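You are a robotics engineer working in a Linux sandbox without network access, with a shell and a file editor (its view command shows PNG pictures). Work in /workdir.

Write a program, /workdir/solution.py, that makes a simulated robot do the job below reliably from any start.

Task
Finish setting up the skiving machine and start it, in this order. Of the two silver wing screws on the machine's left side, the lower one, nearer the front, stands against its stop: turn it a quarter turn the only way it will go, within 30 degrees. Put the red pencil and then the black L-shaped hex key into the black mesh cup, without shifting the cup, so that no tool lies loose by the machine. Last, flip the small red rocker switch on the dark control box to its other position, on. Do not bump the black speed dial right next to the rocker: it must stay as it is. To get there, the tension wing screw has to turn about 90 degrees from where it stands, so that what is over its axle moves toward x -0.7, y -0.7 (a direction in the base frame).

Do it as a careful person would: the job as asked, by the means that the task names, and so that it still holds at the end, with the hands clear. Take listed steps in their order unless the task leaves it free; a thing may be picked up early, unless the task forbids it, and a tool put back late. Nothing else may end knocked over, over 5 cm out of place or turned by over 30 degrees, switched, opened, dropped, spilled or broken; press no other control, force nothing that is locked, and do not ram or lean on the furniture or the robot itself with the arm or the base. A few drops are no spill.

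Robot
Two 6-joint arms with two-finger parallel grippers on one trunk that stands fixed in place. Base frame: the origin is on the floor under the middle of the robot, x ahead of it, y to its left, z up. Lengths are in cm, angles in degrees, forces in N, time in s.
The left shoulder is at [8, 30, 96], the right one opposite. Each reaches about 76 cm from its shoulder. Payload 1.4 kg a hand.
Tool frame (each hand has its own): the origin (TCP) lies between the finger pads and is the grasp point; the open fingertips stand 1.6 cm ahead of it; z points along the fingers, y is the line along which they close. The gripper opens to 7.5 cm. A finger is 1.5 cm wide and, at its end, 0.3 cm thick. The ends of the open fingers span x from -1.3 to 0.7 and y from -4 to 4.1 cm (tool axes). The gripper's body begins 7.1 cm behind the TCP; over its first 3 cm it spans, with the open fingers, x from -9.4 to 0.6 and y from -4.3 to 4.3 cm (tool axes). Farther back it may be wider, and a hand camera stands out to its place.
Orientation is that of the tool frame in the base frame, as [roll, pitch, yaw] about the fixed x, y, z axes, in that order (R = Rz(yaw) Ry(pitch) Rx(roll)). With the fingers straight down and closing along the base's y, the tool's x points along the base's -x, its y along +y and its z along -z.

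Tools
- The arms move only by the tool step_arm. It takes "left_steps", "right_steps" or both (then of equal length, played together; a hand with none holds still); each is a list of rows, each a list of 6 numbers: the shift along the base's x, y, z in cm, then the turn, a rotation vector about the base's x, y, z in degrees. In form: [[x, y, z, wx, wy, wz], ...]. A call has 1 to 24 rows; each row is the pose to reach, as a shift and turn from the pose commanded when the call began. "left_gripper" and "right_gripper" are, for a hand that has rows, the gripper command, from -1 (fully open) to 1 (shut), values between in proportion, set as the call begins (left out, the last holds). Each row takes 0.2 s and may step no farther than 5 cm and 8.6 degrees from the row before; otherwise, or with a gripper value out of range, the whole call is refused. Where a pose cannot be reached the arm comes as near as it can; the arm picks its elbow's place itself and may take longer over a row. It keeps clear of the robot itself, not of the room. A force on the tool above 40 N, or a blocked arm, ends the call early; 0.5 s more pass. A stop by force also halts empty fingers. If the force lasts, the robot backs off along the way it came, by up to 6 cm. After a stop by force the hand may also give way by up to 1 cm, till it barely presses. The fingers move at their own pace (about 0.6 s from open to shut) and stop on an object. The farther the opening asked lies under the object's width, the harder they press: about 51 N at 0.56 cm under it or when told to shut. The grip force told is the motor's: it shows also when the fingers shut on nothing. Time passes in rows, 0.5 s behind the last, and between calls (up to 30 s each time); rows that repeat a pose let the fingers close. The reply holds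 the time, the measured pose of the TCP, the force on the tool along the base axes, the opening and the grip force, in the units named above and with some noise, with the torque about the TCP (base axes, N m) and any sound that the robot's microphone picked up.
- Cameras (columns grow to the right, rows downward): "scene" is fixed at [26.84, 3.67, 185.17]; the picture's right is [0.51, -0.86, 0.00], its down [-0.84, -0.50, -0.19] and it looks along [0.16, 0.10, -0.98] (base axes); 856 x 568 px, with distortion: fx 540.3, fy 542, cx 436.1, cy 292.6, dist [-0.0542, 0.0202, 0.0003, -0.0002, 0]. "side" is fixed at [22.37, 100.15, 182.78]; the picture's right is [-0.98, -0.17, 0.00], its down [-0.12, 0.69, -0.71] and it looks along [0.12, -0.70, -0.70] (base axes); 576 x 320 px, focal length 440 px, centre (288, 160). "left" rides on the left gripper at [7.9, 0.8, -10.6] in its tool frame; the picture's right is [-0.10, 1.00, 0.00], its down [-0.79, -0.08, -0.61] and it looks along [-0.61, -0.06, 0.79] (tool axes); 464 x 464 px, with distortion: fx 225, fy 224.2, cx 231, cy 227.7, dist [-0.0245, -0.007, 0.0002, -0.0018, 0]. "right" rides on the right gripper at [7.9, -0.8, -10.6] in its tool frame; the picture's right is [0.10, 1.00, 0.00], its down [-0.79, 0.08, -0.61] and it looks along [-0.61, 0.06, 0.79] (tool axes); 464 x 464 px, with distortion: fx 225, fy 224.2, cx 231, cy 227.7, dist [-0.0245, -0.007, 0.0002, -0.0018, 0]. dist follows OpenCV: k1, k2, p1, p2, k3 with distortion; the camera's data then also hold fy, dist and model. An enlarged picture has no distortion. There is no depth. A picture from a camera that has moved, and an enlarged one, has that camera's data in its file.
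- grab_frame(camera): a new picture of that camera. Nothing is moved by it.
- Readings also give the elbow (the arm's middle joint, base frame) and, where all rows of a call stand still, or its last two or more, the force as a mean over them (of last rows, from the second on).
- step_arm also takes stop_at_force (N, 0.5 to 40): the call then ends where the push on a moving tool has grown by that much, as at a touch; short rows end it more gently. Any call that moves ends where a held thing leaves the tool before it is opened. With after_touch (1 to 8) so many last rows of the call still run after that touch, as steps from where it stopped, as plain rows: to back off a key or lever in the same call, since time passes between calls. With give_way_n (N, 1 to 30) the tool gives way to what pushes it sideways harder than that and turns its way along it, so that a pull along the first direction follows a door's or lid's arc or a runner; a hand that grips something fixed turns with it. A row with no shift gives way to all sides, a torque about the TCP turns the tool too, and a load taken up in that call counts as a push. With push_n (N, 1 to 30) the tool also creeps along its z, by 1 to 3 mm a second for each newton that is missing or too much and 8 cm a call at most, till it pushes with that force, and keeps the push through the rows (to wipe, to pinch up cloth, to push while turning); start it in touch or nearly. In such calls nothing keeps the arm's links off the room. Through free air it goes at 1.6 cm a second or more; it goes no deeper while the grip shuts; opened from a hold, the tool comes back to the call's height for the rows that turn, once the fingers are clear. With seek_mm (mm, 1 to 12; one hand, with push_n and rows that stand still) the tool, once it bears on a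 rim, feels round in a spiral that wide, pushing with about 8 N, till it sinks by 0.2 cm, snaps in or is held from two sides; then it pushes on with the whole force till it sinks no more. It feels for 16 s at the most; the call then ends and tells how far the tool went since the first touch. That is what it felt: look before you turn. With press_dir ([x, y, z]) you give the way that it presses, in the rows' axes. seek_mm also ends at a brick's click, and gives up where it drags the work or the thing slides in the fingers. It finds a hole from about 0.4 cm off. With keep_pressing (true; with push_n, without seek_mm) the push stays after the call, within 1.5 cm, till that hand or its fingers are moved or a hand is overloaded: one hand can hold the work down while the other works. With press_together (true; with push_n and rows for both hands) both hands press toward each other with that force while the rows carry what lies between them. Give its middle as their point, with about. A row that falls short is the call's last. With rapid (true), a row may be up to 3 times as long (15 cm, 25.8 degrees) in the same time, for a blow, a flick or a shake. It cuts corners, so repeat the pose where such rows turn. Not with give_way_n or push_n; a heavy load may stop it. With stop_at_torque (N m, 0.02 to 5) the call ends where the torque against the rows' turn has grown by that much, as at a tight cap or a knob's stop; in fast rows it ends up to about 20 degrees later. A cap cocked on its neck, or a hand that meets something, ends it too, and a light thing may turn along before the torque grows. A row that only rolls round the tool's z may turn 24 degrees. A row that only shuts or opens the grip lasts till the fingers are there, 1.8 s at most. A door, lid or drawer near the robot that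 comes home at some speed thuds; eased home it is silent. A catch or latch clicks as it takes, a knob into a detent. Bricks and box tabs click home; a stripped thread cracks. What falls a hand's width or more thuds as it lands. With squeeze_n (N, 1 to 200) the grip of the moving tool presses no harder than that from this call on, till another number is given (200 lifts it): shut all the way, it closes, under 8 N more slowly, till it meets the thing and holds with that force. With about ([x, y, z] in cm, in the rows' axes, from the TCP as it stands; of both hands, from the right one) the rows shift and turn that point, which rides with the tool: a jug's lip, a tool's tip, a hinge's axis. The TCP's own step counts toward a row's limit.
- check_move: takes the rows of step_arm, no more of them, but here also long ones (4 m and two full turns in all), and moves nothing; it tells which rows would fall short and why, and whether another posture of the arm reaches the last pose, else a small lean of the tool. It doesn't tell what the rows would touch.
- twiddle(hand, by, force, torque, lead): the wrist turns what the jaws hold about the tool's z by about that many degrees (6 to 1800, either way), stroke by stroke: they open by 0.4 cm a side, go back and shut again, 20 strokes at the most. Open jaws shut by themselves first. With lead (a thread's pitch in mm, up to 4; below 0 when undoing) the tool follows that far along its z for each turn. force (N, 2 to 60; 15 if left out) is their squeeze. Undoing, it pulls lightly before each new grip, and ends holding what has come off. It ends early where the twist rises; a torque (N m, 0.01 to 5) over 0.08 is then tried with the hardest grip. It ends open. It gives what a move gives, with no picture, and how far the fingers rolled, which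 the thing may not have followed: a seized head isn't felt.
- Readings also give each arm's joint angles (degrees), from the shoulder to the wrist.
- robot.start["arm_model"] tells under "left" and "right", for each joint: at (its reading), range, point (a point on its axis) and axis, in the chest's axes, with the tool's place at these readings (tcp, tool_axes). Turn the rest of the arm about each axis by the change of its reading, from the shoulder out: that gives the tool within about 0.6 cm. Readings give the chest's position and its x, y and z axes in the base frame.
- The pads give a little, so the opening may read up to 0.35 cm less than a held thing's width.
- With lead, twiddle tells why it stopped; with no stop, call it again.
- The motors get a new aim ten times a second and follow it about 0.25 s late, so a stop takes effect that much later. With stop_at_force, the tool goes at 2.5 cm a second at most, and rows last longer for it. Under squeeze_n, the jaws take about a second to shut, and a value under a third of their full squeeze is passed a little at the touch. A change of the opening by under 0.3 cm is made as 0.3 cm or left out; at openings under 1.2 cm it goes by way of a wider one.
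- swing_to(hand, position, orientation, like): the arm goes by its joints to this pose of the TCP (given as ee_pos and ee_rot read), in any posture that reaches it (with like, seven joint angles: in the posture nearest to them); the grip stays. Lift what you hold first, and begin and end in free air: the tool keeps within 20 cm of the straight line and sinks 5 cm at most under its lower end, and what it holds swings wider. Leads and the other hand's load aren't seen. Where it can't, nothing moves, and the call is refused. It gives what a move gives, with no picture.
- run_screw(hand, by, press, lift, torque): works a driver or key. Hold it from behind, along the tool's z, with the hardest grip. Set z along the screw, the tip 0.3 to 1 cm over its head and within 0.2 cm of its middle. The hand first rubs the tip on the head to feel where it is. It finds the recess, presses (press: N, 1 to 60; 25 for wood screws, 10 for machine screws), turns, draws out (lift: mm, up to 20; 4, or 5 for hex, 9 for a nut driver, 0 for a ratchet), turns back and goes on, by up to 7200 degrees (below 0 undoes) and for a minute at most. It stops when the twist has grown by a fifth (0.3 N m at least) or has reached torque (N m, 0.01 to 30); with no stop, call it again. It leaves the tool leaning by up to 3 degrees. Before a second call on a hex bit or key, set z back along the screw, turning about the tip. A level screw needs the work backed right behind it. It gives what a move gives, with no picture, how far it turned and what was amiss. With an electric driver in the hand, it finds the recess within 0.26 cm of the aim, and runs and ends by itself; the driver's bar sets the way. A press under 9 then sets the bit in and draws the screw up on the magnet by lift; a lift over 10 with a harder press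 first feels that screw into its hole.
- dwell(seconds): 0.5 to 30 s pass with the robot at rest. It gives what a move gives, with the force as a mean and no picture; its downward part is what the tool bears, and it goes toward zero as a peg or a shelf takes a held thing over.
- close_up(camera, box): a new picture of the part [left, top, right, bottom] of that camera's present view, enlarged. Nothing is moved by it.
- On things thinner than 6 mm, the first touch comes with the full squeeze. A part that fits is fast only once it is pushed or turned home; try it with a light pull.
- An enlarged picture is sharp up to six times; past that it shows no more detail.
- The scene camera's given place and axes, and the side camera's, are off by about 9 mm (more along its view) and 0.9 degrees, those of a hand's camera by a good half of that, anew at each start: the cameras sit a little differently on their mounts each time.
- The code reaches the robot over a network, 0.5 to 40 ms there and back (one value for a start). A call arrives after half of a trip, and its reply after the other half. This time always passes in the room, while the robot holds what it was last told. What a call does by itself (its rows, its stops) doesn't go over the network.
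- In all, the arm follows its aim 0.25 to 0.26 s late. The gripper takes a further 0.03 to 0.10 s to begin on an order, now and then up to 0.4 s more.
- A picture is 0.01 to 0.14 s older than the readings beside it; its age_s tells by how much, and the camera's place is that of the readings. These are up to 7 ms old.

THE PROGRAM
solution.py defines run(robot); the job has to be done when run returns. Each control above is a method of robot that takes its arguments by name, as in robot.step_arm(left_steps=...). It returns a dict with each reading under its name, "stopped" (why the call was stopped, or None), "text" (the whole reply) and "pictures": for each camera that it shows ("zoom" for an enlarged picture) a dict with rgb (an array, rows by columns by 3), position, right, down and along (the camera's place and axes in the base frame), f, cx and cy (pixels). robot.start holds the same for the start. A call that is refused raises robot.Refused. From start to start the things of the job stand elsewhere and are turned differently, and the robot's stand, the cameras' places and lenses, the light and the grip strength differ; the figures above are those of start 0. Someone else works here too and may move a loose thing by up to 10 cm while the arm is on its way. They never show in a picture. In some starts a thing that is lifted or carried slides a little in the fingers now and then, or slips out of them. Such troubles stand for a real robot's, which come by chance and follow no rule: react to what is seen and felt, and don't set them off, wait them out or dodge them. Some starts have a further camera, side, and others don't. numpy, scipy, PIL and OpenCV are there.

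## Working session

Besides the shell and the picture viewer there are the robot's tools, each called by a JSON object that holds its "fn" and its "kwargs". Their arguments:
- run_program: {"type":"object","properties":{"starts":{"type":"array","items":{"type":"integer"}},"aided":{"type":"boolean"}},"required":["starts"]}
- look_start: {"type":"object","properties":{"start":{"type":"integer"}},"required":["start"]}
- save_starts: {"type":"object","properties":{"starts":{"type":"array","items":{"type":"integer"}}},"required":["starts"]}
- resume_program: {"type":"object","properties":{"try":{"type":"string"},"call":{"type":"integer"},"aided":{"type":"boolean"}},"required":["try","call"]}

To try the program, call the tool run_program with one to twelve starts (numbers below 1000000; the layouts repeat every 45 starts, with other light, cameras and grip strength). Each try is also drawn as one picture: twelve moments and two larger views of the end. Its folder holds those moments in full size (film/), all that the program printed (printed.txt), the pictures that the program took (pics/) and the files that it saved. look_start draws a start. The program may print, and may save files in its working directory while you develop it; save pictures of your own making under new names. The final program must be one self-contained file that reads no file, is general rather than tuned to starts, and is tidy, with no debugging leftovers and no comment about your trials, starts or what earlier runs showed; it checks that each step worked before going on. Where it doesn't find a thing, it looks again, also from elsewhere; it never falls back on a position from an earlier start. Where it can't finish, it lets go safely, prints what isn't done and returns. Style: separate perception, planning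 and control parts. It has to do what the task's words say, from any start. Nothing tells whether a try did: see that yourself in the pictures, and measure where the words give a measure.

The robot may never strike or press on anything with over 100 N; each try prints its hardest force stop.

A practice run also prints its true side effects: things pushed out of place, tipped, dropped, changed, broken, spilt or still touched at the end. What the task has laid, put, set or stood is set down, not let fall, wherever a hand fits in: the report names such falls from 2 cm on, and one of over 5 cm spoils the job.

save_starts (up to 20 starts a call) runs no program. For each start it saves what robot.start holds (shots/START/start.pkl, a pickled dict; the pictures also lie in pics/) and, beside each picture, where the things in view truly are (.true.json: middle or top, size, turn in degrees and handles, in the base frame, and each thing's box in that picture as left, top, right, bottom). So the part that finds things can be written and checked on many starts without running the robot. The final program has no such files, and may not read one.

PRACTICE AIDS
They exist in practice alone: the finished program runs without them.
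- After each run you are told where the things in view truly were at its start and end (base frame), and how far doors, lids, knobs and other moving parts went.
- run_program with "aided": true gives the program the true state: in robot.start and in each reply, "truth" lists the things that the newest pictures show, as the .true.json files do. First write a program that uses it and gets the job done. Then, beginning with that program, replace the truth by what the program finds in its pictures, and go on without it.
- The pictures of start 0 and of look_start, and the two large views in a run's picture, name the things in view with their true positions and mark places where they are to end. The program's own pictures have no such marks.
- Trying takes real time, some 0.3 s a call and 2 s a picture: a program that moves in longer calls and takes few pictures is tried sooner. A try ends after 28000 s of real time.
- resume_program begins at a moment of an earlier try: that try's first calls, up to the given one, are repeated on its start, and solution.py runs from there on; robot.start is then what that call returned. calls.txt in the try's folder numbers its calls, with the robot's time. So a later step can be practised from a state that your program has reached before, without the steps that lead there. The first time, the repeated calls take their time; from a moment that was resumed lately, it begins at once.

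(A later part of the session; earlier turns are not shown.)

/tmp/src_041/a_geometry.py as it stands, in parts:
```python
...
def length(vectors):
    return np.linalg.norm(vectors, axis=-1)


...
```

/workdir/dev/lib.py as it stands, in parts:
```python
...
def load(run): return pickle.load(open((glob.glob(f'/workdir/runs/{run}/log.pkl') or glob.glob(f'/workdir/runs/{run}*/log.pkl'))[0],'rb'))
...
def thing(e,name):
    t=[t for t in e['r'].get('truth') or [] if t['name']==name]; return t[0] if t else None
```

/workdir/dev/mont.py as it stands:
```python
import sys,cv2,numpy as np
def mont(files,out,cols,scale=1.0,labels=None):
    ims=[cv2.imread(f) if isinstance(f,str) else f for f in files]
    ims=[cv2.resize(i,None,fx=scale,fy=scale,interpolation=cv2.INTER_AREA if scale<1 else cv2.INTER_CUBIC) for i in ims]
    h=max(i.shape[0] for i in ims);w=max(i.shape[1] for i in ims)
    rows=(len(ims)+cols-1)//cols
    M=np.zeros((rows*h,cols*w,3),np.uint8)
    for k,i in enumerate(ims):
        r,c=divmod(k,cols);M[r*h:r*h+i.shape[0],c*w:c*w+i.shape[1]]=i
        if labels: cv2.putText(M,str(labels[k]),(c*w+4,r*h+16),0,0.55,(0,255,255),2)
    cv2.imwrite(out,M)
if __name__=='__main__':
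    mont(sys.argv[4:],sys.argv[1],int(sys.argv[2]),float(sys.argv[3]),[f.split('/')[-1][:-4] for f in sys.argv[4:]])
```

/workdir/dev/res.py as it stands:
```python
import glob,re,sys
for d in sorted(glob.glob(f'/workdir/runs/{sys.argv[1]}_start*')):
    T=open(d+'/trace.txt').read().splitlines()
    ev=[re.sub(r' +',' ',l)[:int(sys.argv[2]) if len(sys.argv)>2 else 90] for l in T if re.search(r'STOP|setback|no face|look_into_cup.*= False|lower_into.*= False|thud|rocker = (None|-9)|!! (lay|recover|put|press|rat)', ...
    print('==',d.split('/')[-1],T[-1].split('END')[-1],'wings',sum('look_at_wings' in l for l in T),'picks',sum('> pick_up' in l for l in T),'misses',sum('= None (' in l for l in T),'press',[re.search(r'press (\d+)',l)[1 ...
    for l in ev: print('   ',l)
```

{"fn": "run_program", "kwargs": {"starts": [77,75,78,80,49,81,82,83], "aided": true}}

```text
start 77: the program ran to its end; ended at 420 s after 240 calls; force stops 0; side effects: none; picture: runs/042_start77/film.png
truly, at the start (base frame, cm): tension wing screw middle [57.5, 56.9, 83.3], turned to -180.0 degrees (shut -180.0, open 180.0); pencil middle [25.9, 26.2, 78.4], turned 117.0 degrees; pen pot middle [45.0, 12.6, 82.9], turned -173.0 degrees; hex key middle [26.6, 10.5, 78.2], turned -3.0 degrees; skiver switch middle [74.6, 7.7, 83.1], turned to 9.0 degrees (shut 9.0, open -9.0); speed dial middle [78.1, 4.0, 83.4], turned to -45.0 degrees (shut -45.0, open 45.0); gridded work mat middle [21.9, 69.3, 78.1], turned -45.0 degrees; tan back panel middle [27.1, 68.8, 78.4], turned -43.0 degrees; brown leather middle [33.6, 53.3, 78.4], turned to -0.0 degrees (shut 0.0, open 80.0); brown leather middle [31.3, 50.0, 78.4], turned to -0.0 degrees (shut 0.0, open 80.0);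 chestnut leather pocket middle [36.1, 55.2, 78.4], turned -52.0 degrees; tan leather pocket middle [29.3, 47.7, 78.4], turned -41.0 degrees; brown leather middle [38.4, 57.0, 78.4], turned to -0.0 degrees (shut 0.0, open 80.0); brown leather middle [27.3, 45.4, 78.4], turned to -0.0 degrees (shut 0.0, open 80.0); chestnut lining panel middle [8.5, 70.0, 78.4], turned -50.0 degrees; black leather strap middle [34.3, 74.6, 78.4], turned 43.0 degrees
truly, at the end (base frame, cm): tension wing screw middle [57.5, 56.9, 83.3], turned to -94.1 degrees (shut -180.0, open 180.0); pencil middle [43.2, 13.0, 85.5], turned -38.0 degrees; pen pot middle [44.9, 12.6, 82.9], turned -172.0 degrees; hex key middle [44.0, 13.5, 83.1], turned 10.0 degrees; skiver switch middle [74.6, 7.7, 83.1], turned to -9.0 degrees (shut 9.0, open -9.0); speed dial middle [78.1, 4.0, 83.4], turned to -45.0 degrees (shut -45.0, open 45.0); foot lift lever middle [57.7, 44.5, 103.7], turned to -0.0 degrees (shut 0.0, open 60.0); thickness dial middle [65.8, 47.1, 108.0], turned to 0.0 degrees (shut -60.0, open 120.0); brown leather middle [53.6, 42.4, 87.9], turned to 0.6 degrees (shut 0.0, open 80.0); tan leather pocket middle [55.6, 44.4, 89.2], turned -45.0 degrees; presser foot middle [62.5, 45.1, 95.3], slid to 0.06 (shut 0.0, open 0.8); brown leather middle [57.5, 46.3, 90.4], turned to -0.5 degrees (shut 0.0, open 80.0); roller tilt knob middle [48.5, 44.7, 82.9], turned to 0.0 degrees (shut -180.0, open 180.0); small knurled knob middle [54.2, 40.6, 83.9], turned to 0.0 degrees (shut -180.0, open 180.0); chestnut trial strip middle [37.8, 41.4, 78.1], turned -49.0 degrees; emery roller middle [61.0, 44.8, 88.7], turned to 1285.2 degrees (shut 0.0, open 360.0)
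truly, parts that move: tension wing screw turns from -180 (shut) to 180 (open) degrees: -180 at the start, -180 to -94.1 on the way, -94.1 at the end; skiver switch turns from 9 (shut) to -9 (open) degrees: 9 at the start, -9 to 9 on the way, -9 at the end; speed dial turns from -45 (shut) to 45 (open) degrees: -45 at the start, -45 to -45 on the way, -45 at the end; brown leather turns from 0 (shut) to 80 (open) degrees: -0 at the start, -0 to -0 on the way, -0 at the end; brown leather turns from 0 (shut) to 80 (open) degrees: -0 at the start, -0 to -0 on the way, -0 at the end; brown leather turns from 0 (shut) to 80 (open) degrees: -0 at the start, -0 to -0 on the way, -0 at the end; brown leather turns from 0 (shut) to 80 (open) degrees: -0 at the start, -0 to -0 on the way, -0 at the end; foot lift lever turns from 0 (shut) to 60 (open) degrees: -0 at the start, -0 to -0 on the way, -0 at the end
All done.

start 75: the program ran to its end; ended at 471 s after 261 calls; force stops 0; side effects: none; picture: runs/042_start75/film.png
truly, at the start (base frame, cm): tension wing screw middle [50.5, 63.9, 83.3], turned to -180.0 degrees (shut -180.0, open 180.0); pencil middle [36.7, 26.9, 78.4], turned 52.0 degrees; pen pot middle [52.5, 15.2, 82.9], turned 136.0 degrees; hex key middle [33.6, 10.1, 78.2], turned -51.0 degrees; skiver switch middle [67.5, 14.8, 83.1], turned to 9.0 degrees (shut 9.0, open -9.0); speed dial middle [71.0, 11.0, 83.4], turned to -45.0 degrees (shut -45.0, open 45.0); brown leather middle [24.2, 57.0, 78.4], turned to -0.0 degrees (shut 0.0, open 80.0); brown leather middle [26.6, 60.3, 78.4], turned to -0.0 degrees (shut 0.0, open 80.0); tan leather pocket middle [22.3, 54.8, 78.4], turned -41.0 degrees; chestnut leather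 pocket middle [29.0, 62.2, 78.4], turned -52.0 degrees; brown leather middle [20.3, 52.5, 78.4], turned to -0.0 degrees (shut 0.0, open 80.0); brown leather middle [31.3, 64.1, 78.4], turned to -0.0 degrees (shut 0.0, open 80.0); tan back panel middle [20.0, 75.9, 78.4], turned -43.0 degrees; brown leather middle [34.6, 66.5, 78.4], turned to 0.0 degrees (shut 0.0, open 80.0); gridded work mat middle [14.8, 76.4, 78.1], turned -45.0 degrees; chestnut trial strip middle [30.8, 48.4, 78.1], turned -49.0 degrees
truly, at the end (base frame, cm): tension wing screw middle [50.5, 63.9, 83.3], turned to -93.4 degrees (shut -180.0, open 180.0); pencil middle [53.4, 16.8, 85.5], turned -90.0 degrees; pen pot middle [52.5, 15.3, 82.9], turned 136.0 degrees; hex key middle [52.2, 16.5, 83.1], turned -141.0 degrees; skiver switch middle [67.6, 14.8, 83.1], turned to -9.0 degrees (shut 9.0, open -9.0); speed dial middle [71.0, 11.0, 83.4], turned to -45.0 degrees (shut -45.0, open 45.0); foot lift lever middle [50.6, 51.6, 103.7], turned to -0.0 degrees (shut 0.0, open 60.0); thickness dial middle [58.7, 54.2, 108.0], turned to 0.0 degrees (shut -60.0, open 120.0); presser foot middle [55.4, 52.2, 95.3], slid to 0.06 (shut 0.0, open 0.8); brown leather middle [46.6, 49.5, 87.9], turned to 0.6 degrees (shut 0.0, open 80.0); tan leather pocket middle [48.5, 51.4, 89.2], turned -45.0 degrees; brown leather middle [50.5, 53.4, 90.4], turned to -0.5 degrees (shut 0.0, open 80.0); small knurled knob middle [47.1, 47.7, 83.9], turned to 0.0 degrees (shut -180.0, open 180.0); roller tilt knob middle [41.4, 51.7, 82.9], turned to 0.0 degrees (shut -180.0, open 180.0); emery roller middle [54.0, 51.8, 88.7], turned to 1487.4 degrees (shut 0.0, open 360.0); edge guide middle [57.4, 58.1, 91.8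], slid to 0.0 (shut 0.0, open 0.5)
truly, parts that move: tension wing screw turns from -180 (shut) to 180 (open) degrees: -180 at the start, -180 to -93.4 on the way, -93.4 at the end; skiver switch turns from 9 (shut) to -9 (open) degrees: 9 at the start, -9 to 9 on the way, -9 at the end; speed dial turns from -45 (shut) to 45 (open) degrees: -45 at the start, -45 to -45 on the way, -45 at the end; brown leather turns from 0 (shut) to 80 (open) degrees: -0 at the start, -0 to -0 on the way, -0 at the end; brown leather turns from 0 (shut) to 80 (open) degrees: -0 at the start, -0 to -0 on the way, -0 at the end; brown leather turns from 0 (shut) to 80 (open) degrees: -0 at the start, -0 to -0 on the way, -0 at the end; brown leather turns from 0 (shut) to 80 (open) degrees: -0 at the start, -0 to -0 on the way, -0 at the end; brown leather turns from 0 (shut) to 80 (open) degrees: 0 at the start, 0 to 0 on the way, 0 at the end
All done.

start 78: the program ran to its end; ended at 414 s after 239 calls; force stops 0; side effects: none; picture: runs/042_start78/film.png
truly, at the start (base frame, cm): tension wing screw middle [46.9, 60.4, 83.3], turned to -180.0 degrees (shut -180.0, open 180.0); pencil middle [42.1, 27.4, 78.4], turned 121.0 degrees; pen pot middle [59.8, 2.5, 82.9], turned 18.0 degrees; hex key middle [35.6, 11.9, 78.2], turned -80.0 degrees; skiver switch middle [64.0, 11.2, 83.1], turned to 9.0 degrees (shut 9.0, open -9.0); speed dial middle [67.5, 7.5, 83.4], turned to -45.0 degrees (shut -45.0, open 45.0); chestnut leather pocket middle [25.5, 58.7, 78.4], turned -52.0 degrees; brown leather middle [23.0, 56.8, 78.4], turned to -0.0 degrees (shut 0.0, open 80.0); brown leather middle [27.8, 60.5, 78.4], turned to -0.0 degrees (shut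 0.0, open 80.0); brown leather middle [20.7, 53.5, 78.4], turned to -0.0 degrees (shut 0.0, open 80.0); brown leather middle [31.1, 62.9, 78.4], turned to 0.0 degrees (shut 0.0, open 80.0); tan leather pocket middle [18.7, 51.3, 78.4], turned -41.0 degrees; skived tan pocket middle [32.9, 65.4, 78.4], turned 144.0 degrees; tan back panel middle [16.5, 72.3, 78.4], turned -43.0 degrees; brown leather middle [16.7, 48.9, 78.4], turned to -0.0 degrees (shut 0.0, open 80.0); brown leather middle [34.6, 67.8, 78.4], turned to 0.0 degrees (shut 0.0, open 80.0)
truly, at the end (base frame, cm): tension wing screw middle [46.9, 60.4, 83.3], turned to -93.9 degrees (shut -180.0, open 180.0); pencil middle [59.8, 1.0, 85.5], turned 75.0 degrees; pen pot middle [59.8, 2.6, 82.9], turned 18.0 degrees; hex key middle [60.7, 3.2, 82.9], turned 170.0 degrees; skiver switch middle [64.0, 11.3, 83.1], turned to -9.0 degrees (shut 9.0, open -9.0); speed dial middle [67.5, 7.5, 83.4], turned to -45.0 degrees (shut -45.0, open 45.0); foot lift lever middle [47.1, 48.1, 103.7], turned to -0.0 degrees (shut 0.0, open 60.0); thickness dial middle [55.2, 50.6, 108.0], turned to 0.0 degrees (shut -60.0, open 120.0); presser foot middle [51.9, 48.7, 95.3], slid to 0.06 (shut 0.0, open 0.8); tan leather pocket middle [45.0, 47.9, 89.2], turned -45.0 degrees; brown leather middle [43.0, 45.9, 87.9], turned to 0.6 degrees (shut 0.0, open 80.0); brown leather middle [46.9, 49.8, 90.4], turned to -0.5 degrees (shut 0.0, open 80.0); emery roller middle [50.4, 48.3, 88.7], turned to 1342.5 degrees (shut 0.0, open 360.0); small knurled knob middle [43.6, 44.1, 83.9], turned to 0.0 degrees (shut -180.0, open 180.0); edge guide middle [53.9, 54.6, 91.8], slid to 0.0 (shut 0.0, open 0.5); roller tilt knob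 middle [37.9, 48.2, 82.9], turned to 0.0 degrees (shut -180.0, open 180.0)
truly, parts that move: tension wing screw turns from -180 (shut) to 180 (open) degrees: -180 at the start, -180 to -93.9 on the way, -93.9 at the end; skiver switch turns from 9 (shut) to -9 (open) degrees: 9 at the start, -9 to 9 on the way, -9 at the end; speed dial turns from -45 (shut) to 45 (open) degrees: -45 at the start, -45 to -45 on the way, -45 at the end; brown leather turns from 0 (shut) to 80 (open) degrees: -0 at the start, -0 to -0 on the way, -0 at the end; brown leather turns from 0 (shut) to 80 (open) degrees: -0 at the start, -0 to -0 on the way, -0 at the end; brown leather turns from 0 (shut) to 80 (open) degrees: -0 at the start, -0 to -0 on the way, -0 at the end; brown leather turns from 0 (shut) to 80 (open) degrees: 0 at the start, 0 to 0 on the way, 0 at the end; brown leather turns from 0 (shut) to 80 (open) degrees: -0 at the start, -0 to -0 on the way, -0 at the end
All done.

start 80: the program ran to its end; ended at 506 s after 270 calls; force stops 0; side effects: none; picture: runs/042_start80/film.png
truly, at the start (base frame, cm): tension wing screw middle [75.9, 14.5, 83.3], turned to -180.0 degrees (shut -180.0, open 180.0); pencil middle [31.7, 21.8, 78.4], turned -38.0 degrees; pen pot middle [34.7, -17.0, 82.9], turned -148.0 degrees; hex key middle [25.3, -2.5, 78.2], turned -42.0 degrees; skiver switch middle [53.2, -32.3, 83.1], turned to 9.0 degrees (shut 9.0, open -9.0); speed dial middle [53.0, -37.4, 83.4], turned to -45.0 degrees (shut -45.0, open 45.0); brown leather middle [46.4, 27.8, 78.4], turned to -0.0 degrees (shut 0.0, open 80.0); tan leather pocket middle [49.5, 28.0, 78.4], turned -86.0 degrees; brown leather middle [52.5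, 28.2, 78.4], turned to -0.0 degrees (shut 0.0, open 80.0); brown leather middle [56.5, 28.9, 78.4], turned to -0.0 degrees (shut 0.0, open 80.0); chestnut trial strip middle [51.0, 17.5, 78.1], turned -94.0 degrees; chestnut leather pocket middle [59.5, 28.5, 78.4], turned -97.0 degrees; chestnut leather offcut middle [55.0, -16.4, 78.1], turned -140.0 degrees; brown leather middle [62.5, 28.1, 78.4], turned to -0.0 degrees (shut 0.0, open 80.0); tan leather offcut middle [53.5, 11.6, 78.1], turned -60.0 degrees; roller tilt knob middle [60.9, 12.3, 82.9], turned to 0.0 degrees (shut -180.0, open 180.0)
truly, at the end (base frame, cm): tension wing screw middle [75.9, 14.5, 83.3], turned to -97.4 degrees (shut -180.0, open 180.0); pencil middle [35.5, -15.4, 85.6], turned 84.0 degrees; pen pot middle [34.7, -16.9, 82.9], turned -148.0 degrees; hex key middle [34.4, -16.0, 83.1], turned -138.0 degrees; skiver switch middle [53.2, -32.3, 83.1], turned to -9.0 degrees (shut 9.0, open -9.0); speed dial middle [53.0, -37.4, 83.4], turned to -45.0 degrees (shut -45.0, open 45.0); brown leather middle [46.4, 27.8, 78.4], turned to -0.0 degrees (shut 0.0, open 80.0); burnishing wheel middle [63.0, -50.8, 87.5], turned to 0.0 degrees (shut 0.0, open 360.0); tan leather pocket middle [49.5, 28.0, 78.4], turned -86.0 degrees
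truly, parts that move: tension wing screw turns from -180 (shut) to 180 (open) degrees: -180 at the start, -180 to -97.4 on the way, -97.4 at the end; skiver switch turns from 9 (shut) to -9 (open) degrees: 9 at the start, -9 to 9 on the way, -9 at the end; speed dial turns from -45 (shut) to 45 (open) degrees: -45 at the start, -45 to -45 on the way, -45 at the end; brown leather turns from 0 (shut) to 80 (open) degrees: -0 at the start, -0 to -0 on the way, -0 at the end; brown leather turns from 0 (shut) to 80 (open) degrees: -0 at the start, -0 to -0 on the way, -0 at the end; brown leather turns from 0 (shut) to 80 (open) degrees: -0 at the start, -0 to -0 on the way, -0 at the end; brown leather turns from 0 (shut) to 80 (open) degrees: -0 at the start, -0 to -0 on the way, -0 at the end; roller tilt knob turns from -180 (shut) to 180 (open) degrees: 0 at the start, 0 to 0 on the way, 0 at the end
All done.

start 49: the program ran to its end; ended at 575 s after 301 calls; force stops 0; side effects: none; picture: runs/042_start49/film.png
truly, at the start (base frame, cm): tension wing screw middle [75.9, 14.5, 83.3], turned to -180.0 degrees (shut -180.0, open 180.0); pencil middle [28.5, 15.3, 78.4], turned -128.0 degrees; pen pot middle [32.0, -12.1, 82.9], turned -1.0 degrees; hex key middle [21.9, -0.6, 78.2], turned 14.0 degrees; skiver switch middle [53.2, -32.3, 83.1], turned to 9.0 degrees (shut 9.0, open -9.0); speed dial middle [53.0, -37.4, 83.4], turned to -45.0 degrees (shut -45.0, open 45.0); brown leather middle [46.4, 27.8, 78.4], turned to -0.0 degrees (shut 0.0, open 80.0); tan leather pocket middle [49.5, 28.0, 78.4], turned -86.0 degrees; brown leather middle [52.5, 28.2, 78.4], turned to -0.0 degrees (shut 0.0, open 80.0); chestnut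 leather offcut middle [48.4, -20.0, 78.1], turned -140.0 degrees; brown leather middle [56.5, 28.9, 78.4], turned to -0.0 degrees (shut 0.0, open 80.0); chestnut trial strip middle [51.0, 17.5, 78.1], turned -94.0 degrees; chestnut leather pocket middle [59.5, 28.5, 78.4], turned -97.0 degrees; brown leather middle [62.5, 28.1, 78.4], turned to -0.0 degrees (shut 0.0, open 80.0); tan leather offcut middle [46.9, 8.0, 78.1], turned -60.0 degrees; roller tilt knob middle [60.9, 12.3, 82.9], turned to 0.0 degrees (shut -180.0, open 180.0)
truly, at the end (base frame, cm): tension wing screw middle [75.9, 14.5, 83.3], turned to -82.9 degrees (shut -180.0, open 180.0); pencil middle [30.5, -11.0, 85.6], turned -71.0 degrees; pen pot middle [32.0, -12.0, 82.9], turned -1.0 degrees; hex key middle [31.6, -11.0, 82.9], turned -10.0 degrees; skiver switch middle [53.2, -32.3, 83.1], turned to -9.0 degrees (shut 9.0, open -9.0); speed dial middle [53.0, -37.4, 83.4], turned to -45.0 degrees (shut -45.0, open 45.0); burnishing wheel middle [63.0, -50.8, 87.5], turned to 0.0 degrees (shut 0.0, open 360.0)
truly, parts that move: tension wing screw turns from -180 (shut) to 180 (open) degrees: -180 at the start, -180 to -82.9 on the way, -82.9 at the end; skiver switch turns from 9 (shut) to -9 (open) degrees: 9 at the start, -9 to 9 on the way, -9 at the end; speed dial turns from -45 (shut) to 45 (open) degrees: -45 at the start, -45 to -45 on the way, -45 at the end; brown leather turns from 0 (shut) to 80 (open) degrees: -0 at the start, -0 to -0 on the way, 0 at the end; brown leather turns from 0 (shut) to 80 (open) degrees: -0 at the start, -0 to -0 on the way, 0 at the end; brown leather turns from 0 (shut) to 80 (open) degrees: -0 at the start, -0 to -0 on the way, -0 at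 the end; brown leather turns from 0 (shut) to 80 (open) degrees: -0 at the start, -0 to -0 on the way, 0 at the end; roller tilt knob turns from -180 (shut) to 180 (open) degrees: 0 at the start, 0 to 0 on the way, 0 at the end
All done.

start 81: the program ran to its end; ended at 585 s after 306 calls; force stops 0; side effects: none; picture: runs/042_start81/film.png
truly, at the start (base frame, cm): tension wing screw middle [75.9, 14.5, 83.3], turned to -180.0 degrees (shut -180.0, open 180.0); pencil middle [35.0, 10.8, 78.4], turned 121.0 degrees; pen pot middle [42.3, -17.8, 82.9], turned -100.0 degrees; hex key middle [24.5, 3.8, 78.2], turned -75.0 degrees; skiver switch middle [53.2, -32.3, 83.1], turned to 9.0 degrees (shut 9.0, open -9.0); speed dial middle [53.0, -37.4, 83.4], turned to -45.0 degrees (shut -45.0, open 45.0); brown leather middle [46.4, 27.8, 78.4], turned to -0.0 degrees (shut 0.0, open 80.0); tan leather pocket middle [49.5, 28.0, 78.4], turned -86.0 degrees; brown leather middle [52.5, 28.2, 78.4], turned to -0.0 degrees (shut 0.0, open 80.0); brown leather middle [56.5, 28.9, 78.4], turned to -0.0 degrees (shut 0.0, open 80.0); chestnut trial strip middle [51.0, 17.5, 78.1], turned -94.0 degrees; chestnut leather pocket middle [59.5, 28.5, 78.4], turned -97.0 degrees; chestnut leather offcut middle [59.1, -20.0, 78.1], turned -140.0 degrees; brown leather middle [62.5, 28.1, 78.4], turned to -0.0 degrees (shut 0.0, open 80.0); roller tilt knob middle [60.9, 12.3, 82.9], turned to 0.0 degrees (shut -180.0, open 180.0); brown leather middle [66.5, 27.5, 78.4], turned to 0.0 degrees (shut 0.0, open 80.0)
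truly, at the end (base frame, cm): tension wing screw middle [75.9, 14.5, 83.3], turned to -81.8 degrees (shut -180.0, open 180.0); pencil middle [41.0, -16.6, 85.6], turned -74.0 degrees; pen pot middle [42.3, -17.8, 82.9], turned -100.0 degrees; hex key middle [42.2, -16.6, 82.9], turned -14.0 degrees; skiver switch middle [53.2, -32.3, 83.1], turned to -9.0 degrees (shut 9.0, open -9.0); speed dial middle [53.0, -37.4, 83.4], turned to -45.0 degrees (shut -45.0, open 45.0)
truly, parts that move: tension wing screw turns from -180 (shut) to 180 (open) degrees: -180 at the start, -180 to -81.8 on the way, -81.8 at the end; skiver switch turns from 9 (shut) to -9 (open) degrees: 9 at the start, -9 to 9 on the way, -9 at the end; speed dial turns from -45 (shut) to 45 (open) degrees: -45 at the start, -45 to -45 on the way, -45 at the end; brown leather turns from 0 (shut) to 80 (open) degrees: -0 at the start, -0 to -0 on the way, -0 at the end; brown leather turns from 0 (shut) to 80 (open) degrees: -0 at the start, -0 to -0 on the way, -0 at the end; brown leather turns from 0 (shut) to 80 (open) degrees: -0 at the start, -0 to -0 on the way, -0 at the end; brown leather turns from 0 (shut) to 80 (open) degrees: -0 at the start, -0 to -0 on the way, -0 at the end; roller tilt knob turns from -180 (shut) to 180 (open) degrees: 0 at the start, 0 to 0 on the way, 0 at the end
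All done.

start 82: the program ran to its end; ended at 667 s after 366 calls; force stops 0; side effects: none; picture: runs/042_start82/film.png
truly, at the start (base frame, cm): tension wing screw middle [57.5, 56.9, 83.3], turned to -180.0 degrees (shut -180.0, open 180.0); pencil middle [32.5, 18.2, 78.4], turned -149.0 degrees; pen pot middle [53.0, 17.0, 82.9], turned -115.0 degrees; hex key middle [40.7, -4.2, 78.2], turned -173.0 degrees; skiver switch middle [74.6, 7.7, 83.1], turned to 9.0 degrees (shut 9.0, open -9.0); speed dial middle [78.1, 4.0, 83.4], turned to -45.0 degrees (shut -45.0, open 45.0); tan back panel middle [27.1, 68.8, 78.4], turned -43.0 degrees; gridded work mat middle [21.9, 69.3, 78.1], turned -45.0 degrees; brown leather middle [33.6, 53.3, 78.4], turned to -0.0 degrees (shut 0.0, open 80.0); brown leather middle [31.3, 50.0, 78.4], turned to -0.0 degrees (shut 0.0, open 80.0); chestnut leather pocket middle [36.1, 55.2, 78.4], turned -52.0 degrees; tan leather pocket middle [29.3, 47.7, 78.4], turned -41.0 degrees; brown leather middle [38.4, 57.0, 78.4], turned to -0.0 degrees (shut 0.0, open 80.0); brown leather middle [27.3, 45.4, 78.4], turned to -0.0 degrees (shut 0.0, open 80.0); brown leather middle [41.7, 59.4, 78.4], turned to 0.0 degrees (shut 0.0, open 80.0); black leather middle [38.0, 70.6, 78.4], turned to 0.0 degrees (shut 0.0, open 80.0)
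truly, at the end (base frame, cm): tension wing screw middle [57.5, 56.9, 83.3], turned to -93.2 degrees (shut -180.0, open 180.0); pencil middle [52.5, 14.1, 85.7], turned -65.0 degrees; pen pot middle [54.3, 13.4, 82.9], turned -115.0 degrees; hex key middle [53.7, 14.4, 82.9], turned 4.0 degrees; skiver switch middle [74.6, 7.7, 83.1], turned to -9.0 degrees (shut 9.0, open -9.0); speed dial middle [78.1, 4.0, 83.4], turned to -45.0 degrees (shut -45.0, open 45.0); foot lift lever middle [57.7, 44.5, 103.7], turned to -0.0 degrees (shut 0.0, open 60.0); thickness dial middle [65.8, 47.1, 108.0], turned to 0.0 degrees (shut -60.0, open 120.0); brown leather middle [53.6, 42.4, 87.9], turned to 0.6 degrees (shut 0.0, open 80.0); tan leather pocket middle [55.6, 44.4, 89.2], turned -45.0 degrees; presser foot middle [62.5, 45.1, 95.3], slid to 0.06 (shut 0.0, open 0.8); brown leather middle [57.5, 46.3, 90.4], turned to -0.5 degrees (shut 0.0, open 80.0); roller tilt knob middle [48.5, 44.7, 82.9], turned to 0.0 degrees (shut -180.0, open 180.0); small knurled knob middle [54.2, 40.6, 83.9], turned to 0.0 degrees (shut -180.0, open 180.0); chestnut trial strip middle [37.8, 41.4, 78.1], turned -49.0 degrees; emery roller middle [61.0, 44.8, 88.7], turned to 1166.3 degrees (shut 0.0, open 360.0)
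truly, parts that move: tension wing screw turns from -180 (shut) to 180 (open) degrees: -180 at the start, -180 to -93.2 on the way, -93.2 at the end; skiver switch turns from 9 (shut) to -9 (open) degrees: 9 at the start, -9 to 9 on the way, -9 at the end; speed dial turns from -45 (shut) to 45 (open) degrees: -45 at the start, -45 to -45 on the way, -45 at the end; brown leather turns from 0 (shut) to 80 (open) degrees: -0 at the start, -0 to -0 on the way, -0 at the end; brown leather turns from 0 (shut) to 80 (open) degrees: -0 at the start, -0 to -0 on the way, 0 at the end; brown leather turns from 0 (shut) to 80 (open) degrees: -0 at the start, -0 to -0 on the way, -0 at the end; brown leather turns from 0 (shut) to 80 (open) degrees: -0 at the start, -0 to -0 on the way, -0 at the end; brown leather turns from 0 (shut) to 80 (open) degrees: 0 at the start, 0 to 0 on the way, 0 at the end
All done.

start 83: the program ran to its end; ended at 523 s after 270 calls; force stops 0; side effects: none; picture: runs/042_start83/film.png
truly, at the start (base frame, cm): tension wing screw middle [75.9, 14.5, 83.3], turned to -180.0 degrees (shut -180.0, open 180.0); pencil middle [33.8, 13.9, 78.4], turned -144.0 degrees; pen pot middle [36.1, -8.0, 82.9], turned 119.0 degrees; hex key middle [21.2, 1.5, 78.2], turned -90.0 degrees; skiver switch middle [53.2, -32.3, 83.1], turned to 9.0 degrees (shut 9.0, open -9.0); speed dial middle [53.0, -37.4, 83.4], turned to -45.0 degrees (shut -45.0, open 45.0); brown leather middle [46.4, 27.8, 78.4], turned to -0.0 degrees (shut 0.0, open 80.0); tan leather pocket middle [49.5, 28.0, 78.4], turned -86.0 degrees; chestnut leather offcut middle [46.4, -20.0, 78.1], turned -140.0 degrees; brown leather middle [52.5, 28.2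, 78.4], turned to -0.0 degrees (shut 0.0, open 80.0); brown leather middle [56.5, 28.9, 78.4], turned to -0.0 degrees (shut 0.0, open 80.0); chestnut trial strip middle [51.0, 17.5, 78.1], turned -94.0 degrees; chestnut leather pocket middle [59.5, 28.5, 78.4], turned -97.0 degrees; tan leather offcut middle [44.9, 8.0, 78.1], turned -60.0 degrees; brown leather middle [62.5, 28.1, 78.4], turned to -0.0 degrees (shut 0.0, open 80.0); roller tilt knob middle [60.9, 12.3, 82.9], turned to 0.0 degrees (shut -180.0, open 180.0)
truly, at the end (base frame, cm): tension wing screw middle [75.9, 14.5, 83.3], turned to -83.5 degrees (shut -180.0, open 180.0); pencil middle [35.9, -6.3, 85.6], turned 87.0 degrees; pen pot middle [36.1, -7.9, 82.9], turned 119.0 degrees; hex key middle [36.5, -6.8, 82.9], turned -47.0 degrees; skiver switch middle [53.2, -32.3, 83.1], turned to -9.0 degrees (shut 9.0, open -9.0); speed dial middle [53.0, -37.4, 83.4], turned to -45.0 degrees (shut -45.0, open 45.0); burnishing wheel middle [63.0, -50.8, 87.5], turned to 0.0 degrees (shut 0.0, open 360.0); brown leather middle [46.5, 27.8, 78.4], turned to -0.0 degrees (shut 0.0, open 80.0)
truly, parts that move: tension wing screw turns from -180 (shut) to 180 (open) degrees: -180 at the start, -180 to -83.5 on the way, -83.5 at the end; skiver switch turns from 9 (shut) to -9 (open) degrees: 9 at the start, -9 to 9 on the way, -9 at the end; speed dial turns from -45 (shut) to 45 (open) degrees: -45 at the start, -45 to -45 on the way, -45 at the end; brown leather turns from 0 (shut) to 80 (open) degrees: -0 at the start, -0 to -0 on the way, -0 at the end; brown leather turns from 0 (shut) to 80 (open) degrees: -0 at the start, -0 to -0 on the way, -0 at the end; brown leather turns from 0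 (shut) to 80 (open) degrees: -0 at the start, -0 to -0 on the way, 0 at the end; brown leather turns from 0 (shut) to 80 (open) degrees: -0 at the start, -0 to -0 on the way, -0 at the end; roller tilt knob turns from -180 (shut) to 180 (open) degrees: 0 at the start, 0 to 0 on the way, 0 at the end
All done.
```

```bash
cd /workdir && python3 dev/res.py 042 100; cat > dev/t69.py <<'EOF'
from lib import *
L=load(sys.argv[1]); last=None; lasti=0
for i,e in enumerate(L):
    C=thing(e,'pen pot') if 'pic' in e else None
    if C:
        c=np.array(C['centre'])
        if last is not None and length(c-last)>0.25:
            print('moved',last,'->',c,'yaw',C['yaw'],'between',lasti,i)
            for k in range(lasti,i+1):
                r=L[k]['r']
                if 'left_ee_pos' in r: print('  ',k,[s for s in L[k]['stack'] if s not in('send','play','run')][-4:],r['left_ee_pos'],r['right_ee_pos'],r['left_force'],r['right_force'])
        last,lasti=c,i
EOF
python3 dev/t69.py 042_start82 | cut -c1-220
```

```text
== 042_start49  cpu 74 t 574.8 wings 2 picks 4 misses 0 press ['3']
    124 setback the pencil is not where it was
    161 lower_into_cup L pencil = False ((8/0.50 [ 0.3 -0. -0.1])) T[31.6, -11.3, 95.9] -80.0 102 [87.5,
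== 042_start75  cpu 54 t 471.4 wings 2 picks 4 misses 0 press ['3']
    153 setback the right hand has no room at the hex key
    179 STOP stopped in row 10 (left hand): the held thing left the tool; the commanded pose is now the 
    180 setback the hex key is not between the fingers
== 042_start77  cpu 49 t 420.2 wings 2 picks 3 misses 0 press ['5']
    155 setback the hex key is not where it was
== 042_start78  cpu 45 t 414.3 wings 2 picks 2 misses 6 press ['5']
== 042_start80  cpu 69 t 505.7 wings 2 picks 3 misses 0 press ['3']
== 042_start81  cpu 77 t 584.5 wings 2 picks 4 misses 0 press ['3']
    182 setback the hex key is not where it was
== 042_start82  cpu 67 t 666.8 wings 2 picks 4 misses 8 press ['5']
    256 lower_into_cup L hex key = False ((29/0.85 [ 0. -0. -0.1]) (31/0.91 [ 0.1 -0. -0.1]) (29/0.97 [ 
    262 setback the hex key may have pushed the cup
    262 !! lay_down the left arm has no free way
    313 lower_into_cup L hex key = False ((12/0.67 [ 0.1 -0.3 -0.2]) (14/0.52 [ 0.5 -0.2 -0.4])) T[55.5,
== 042_start83  cpu 68 t 522.5 wings 2 picks 3 misses 1 press ['7']
moved [53.  17.1 82.9] -> [54.3 13.3 82.9] yaw -115.0 between 251 255
   252 ['insert', 'lower_into_cup', 'move_by', 'follow'] [52.27, 17.75, 90.28] [32.3, -39.68, 118.79] [6.4, -2.2, 2.3] [-1.1, 0.5, -0.1]
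   253 ['insert', 'lower_into_cup', 'settle', 'swing'] [52.42, 17.67, 90.06] [32.3, -39.67, 118.79] [-1.4, -1.2, 2.2] [0.2, -0.3, -0.7]
   254 ['insert', 'lower_into_cup', 'settle', 'swing'] [52.19, 17.73, 89.3] [32.3, -39.68, 118.79] [-4.7, 1.1, 0.1] [0.1, 0.1, 0.3]
```

```bash
cd /workdir && ls && cat final.sh mk.sh && wc -l src/*.py
```

```text
__pycache__
dev
final.py
final.sh
mk.sh
pics
runs
shots
solution.py
src
start0
v
#!/bin/sh
# the clean single-file program, without the development hooks
cd /workdir
python3 - <<'PY'
import glob,re
s=''.join(open(f).read() for f in sorted(glob.glob('src/*.py')))
s=s.replace('DEBUG = []\n\n\n','\n')
s=re.sub(r'^ *DEBUG\.append\(.*\n','',s,flags=re.M)
s=s.replace('except Setback as setback:\n                say("setback", setback)\n','except Setback:\n')
assert 'DEBUG' not in s and 'say(' not in s
open('final.py','w').write(s)
PY
python3 -m py_compile final.py && wc -l final.py
#!/bin/sh
# mk.sh PARTS...: library + harness + dev parts -> solution.py
cd /workdir; cat src/*.py dev/harness.py $(for p in "$@"; do echo dev/$p.py; done) > solution.py; python3 -m py_compile solution.py
  212 src/a_geometry.py
  112 src/b0_models.py
  480 src/b_perception.py
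  351 src/c_planning.py
  151 src/d_control.py
  603 src/e_job.py
 1909 total
```

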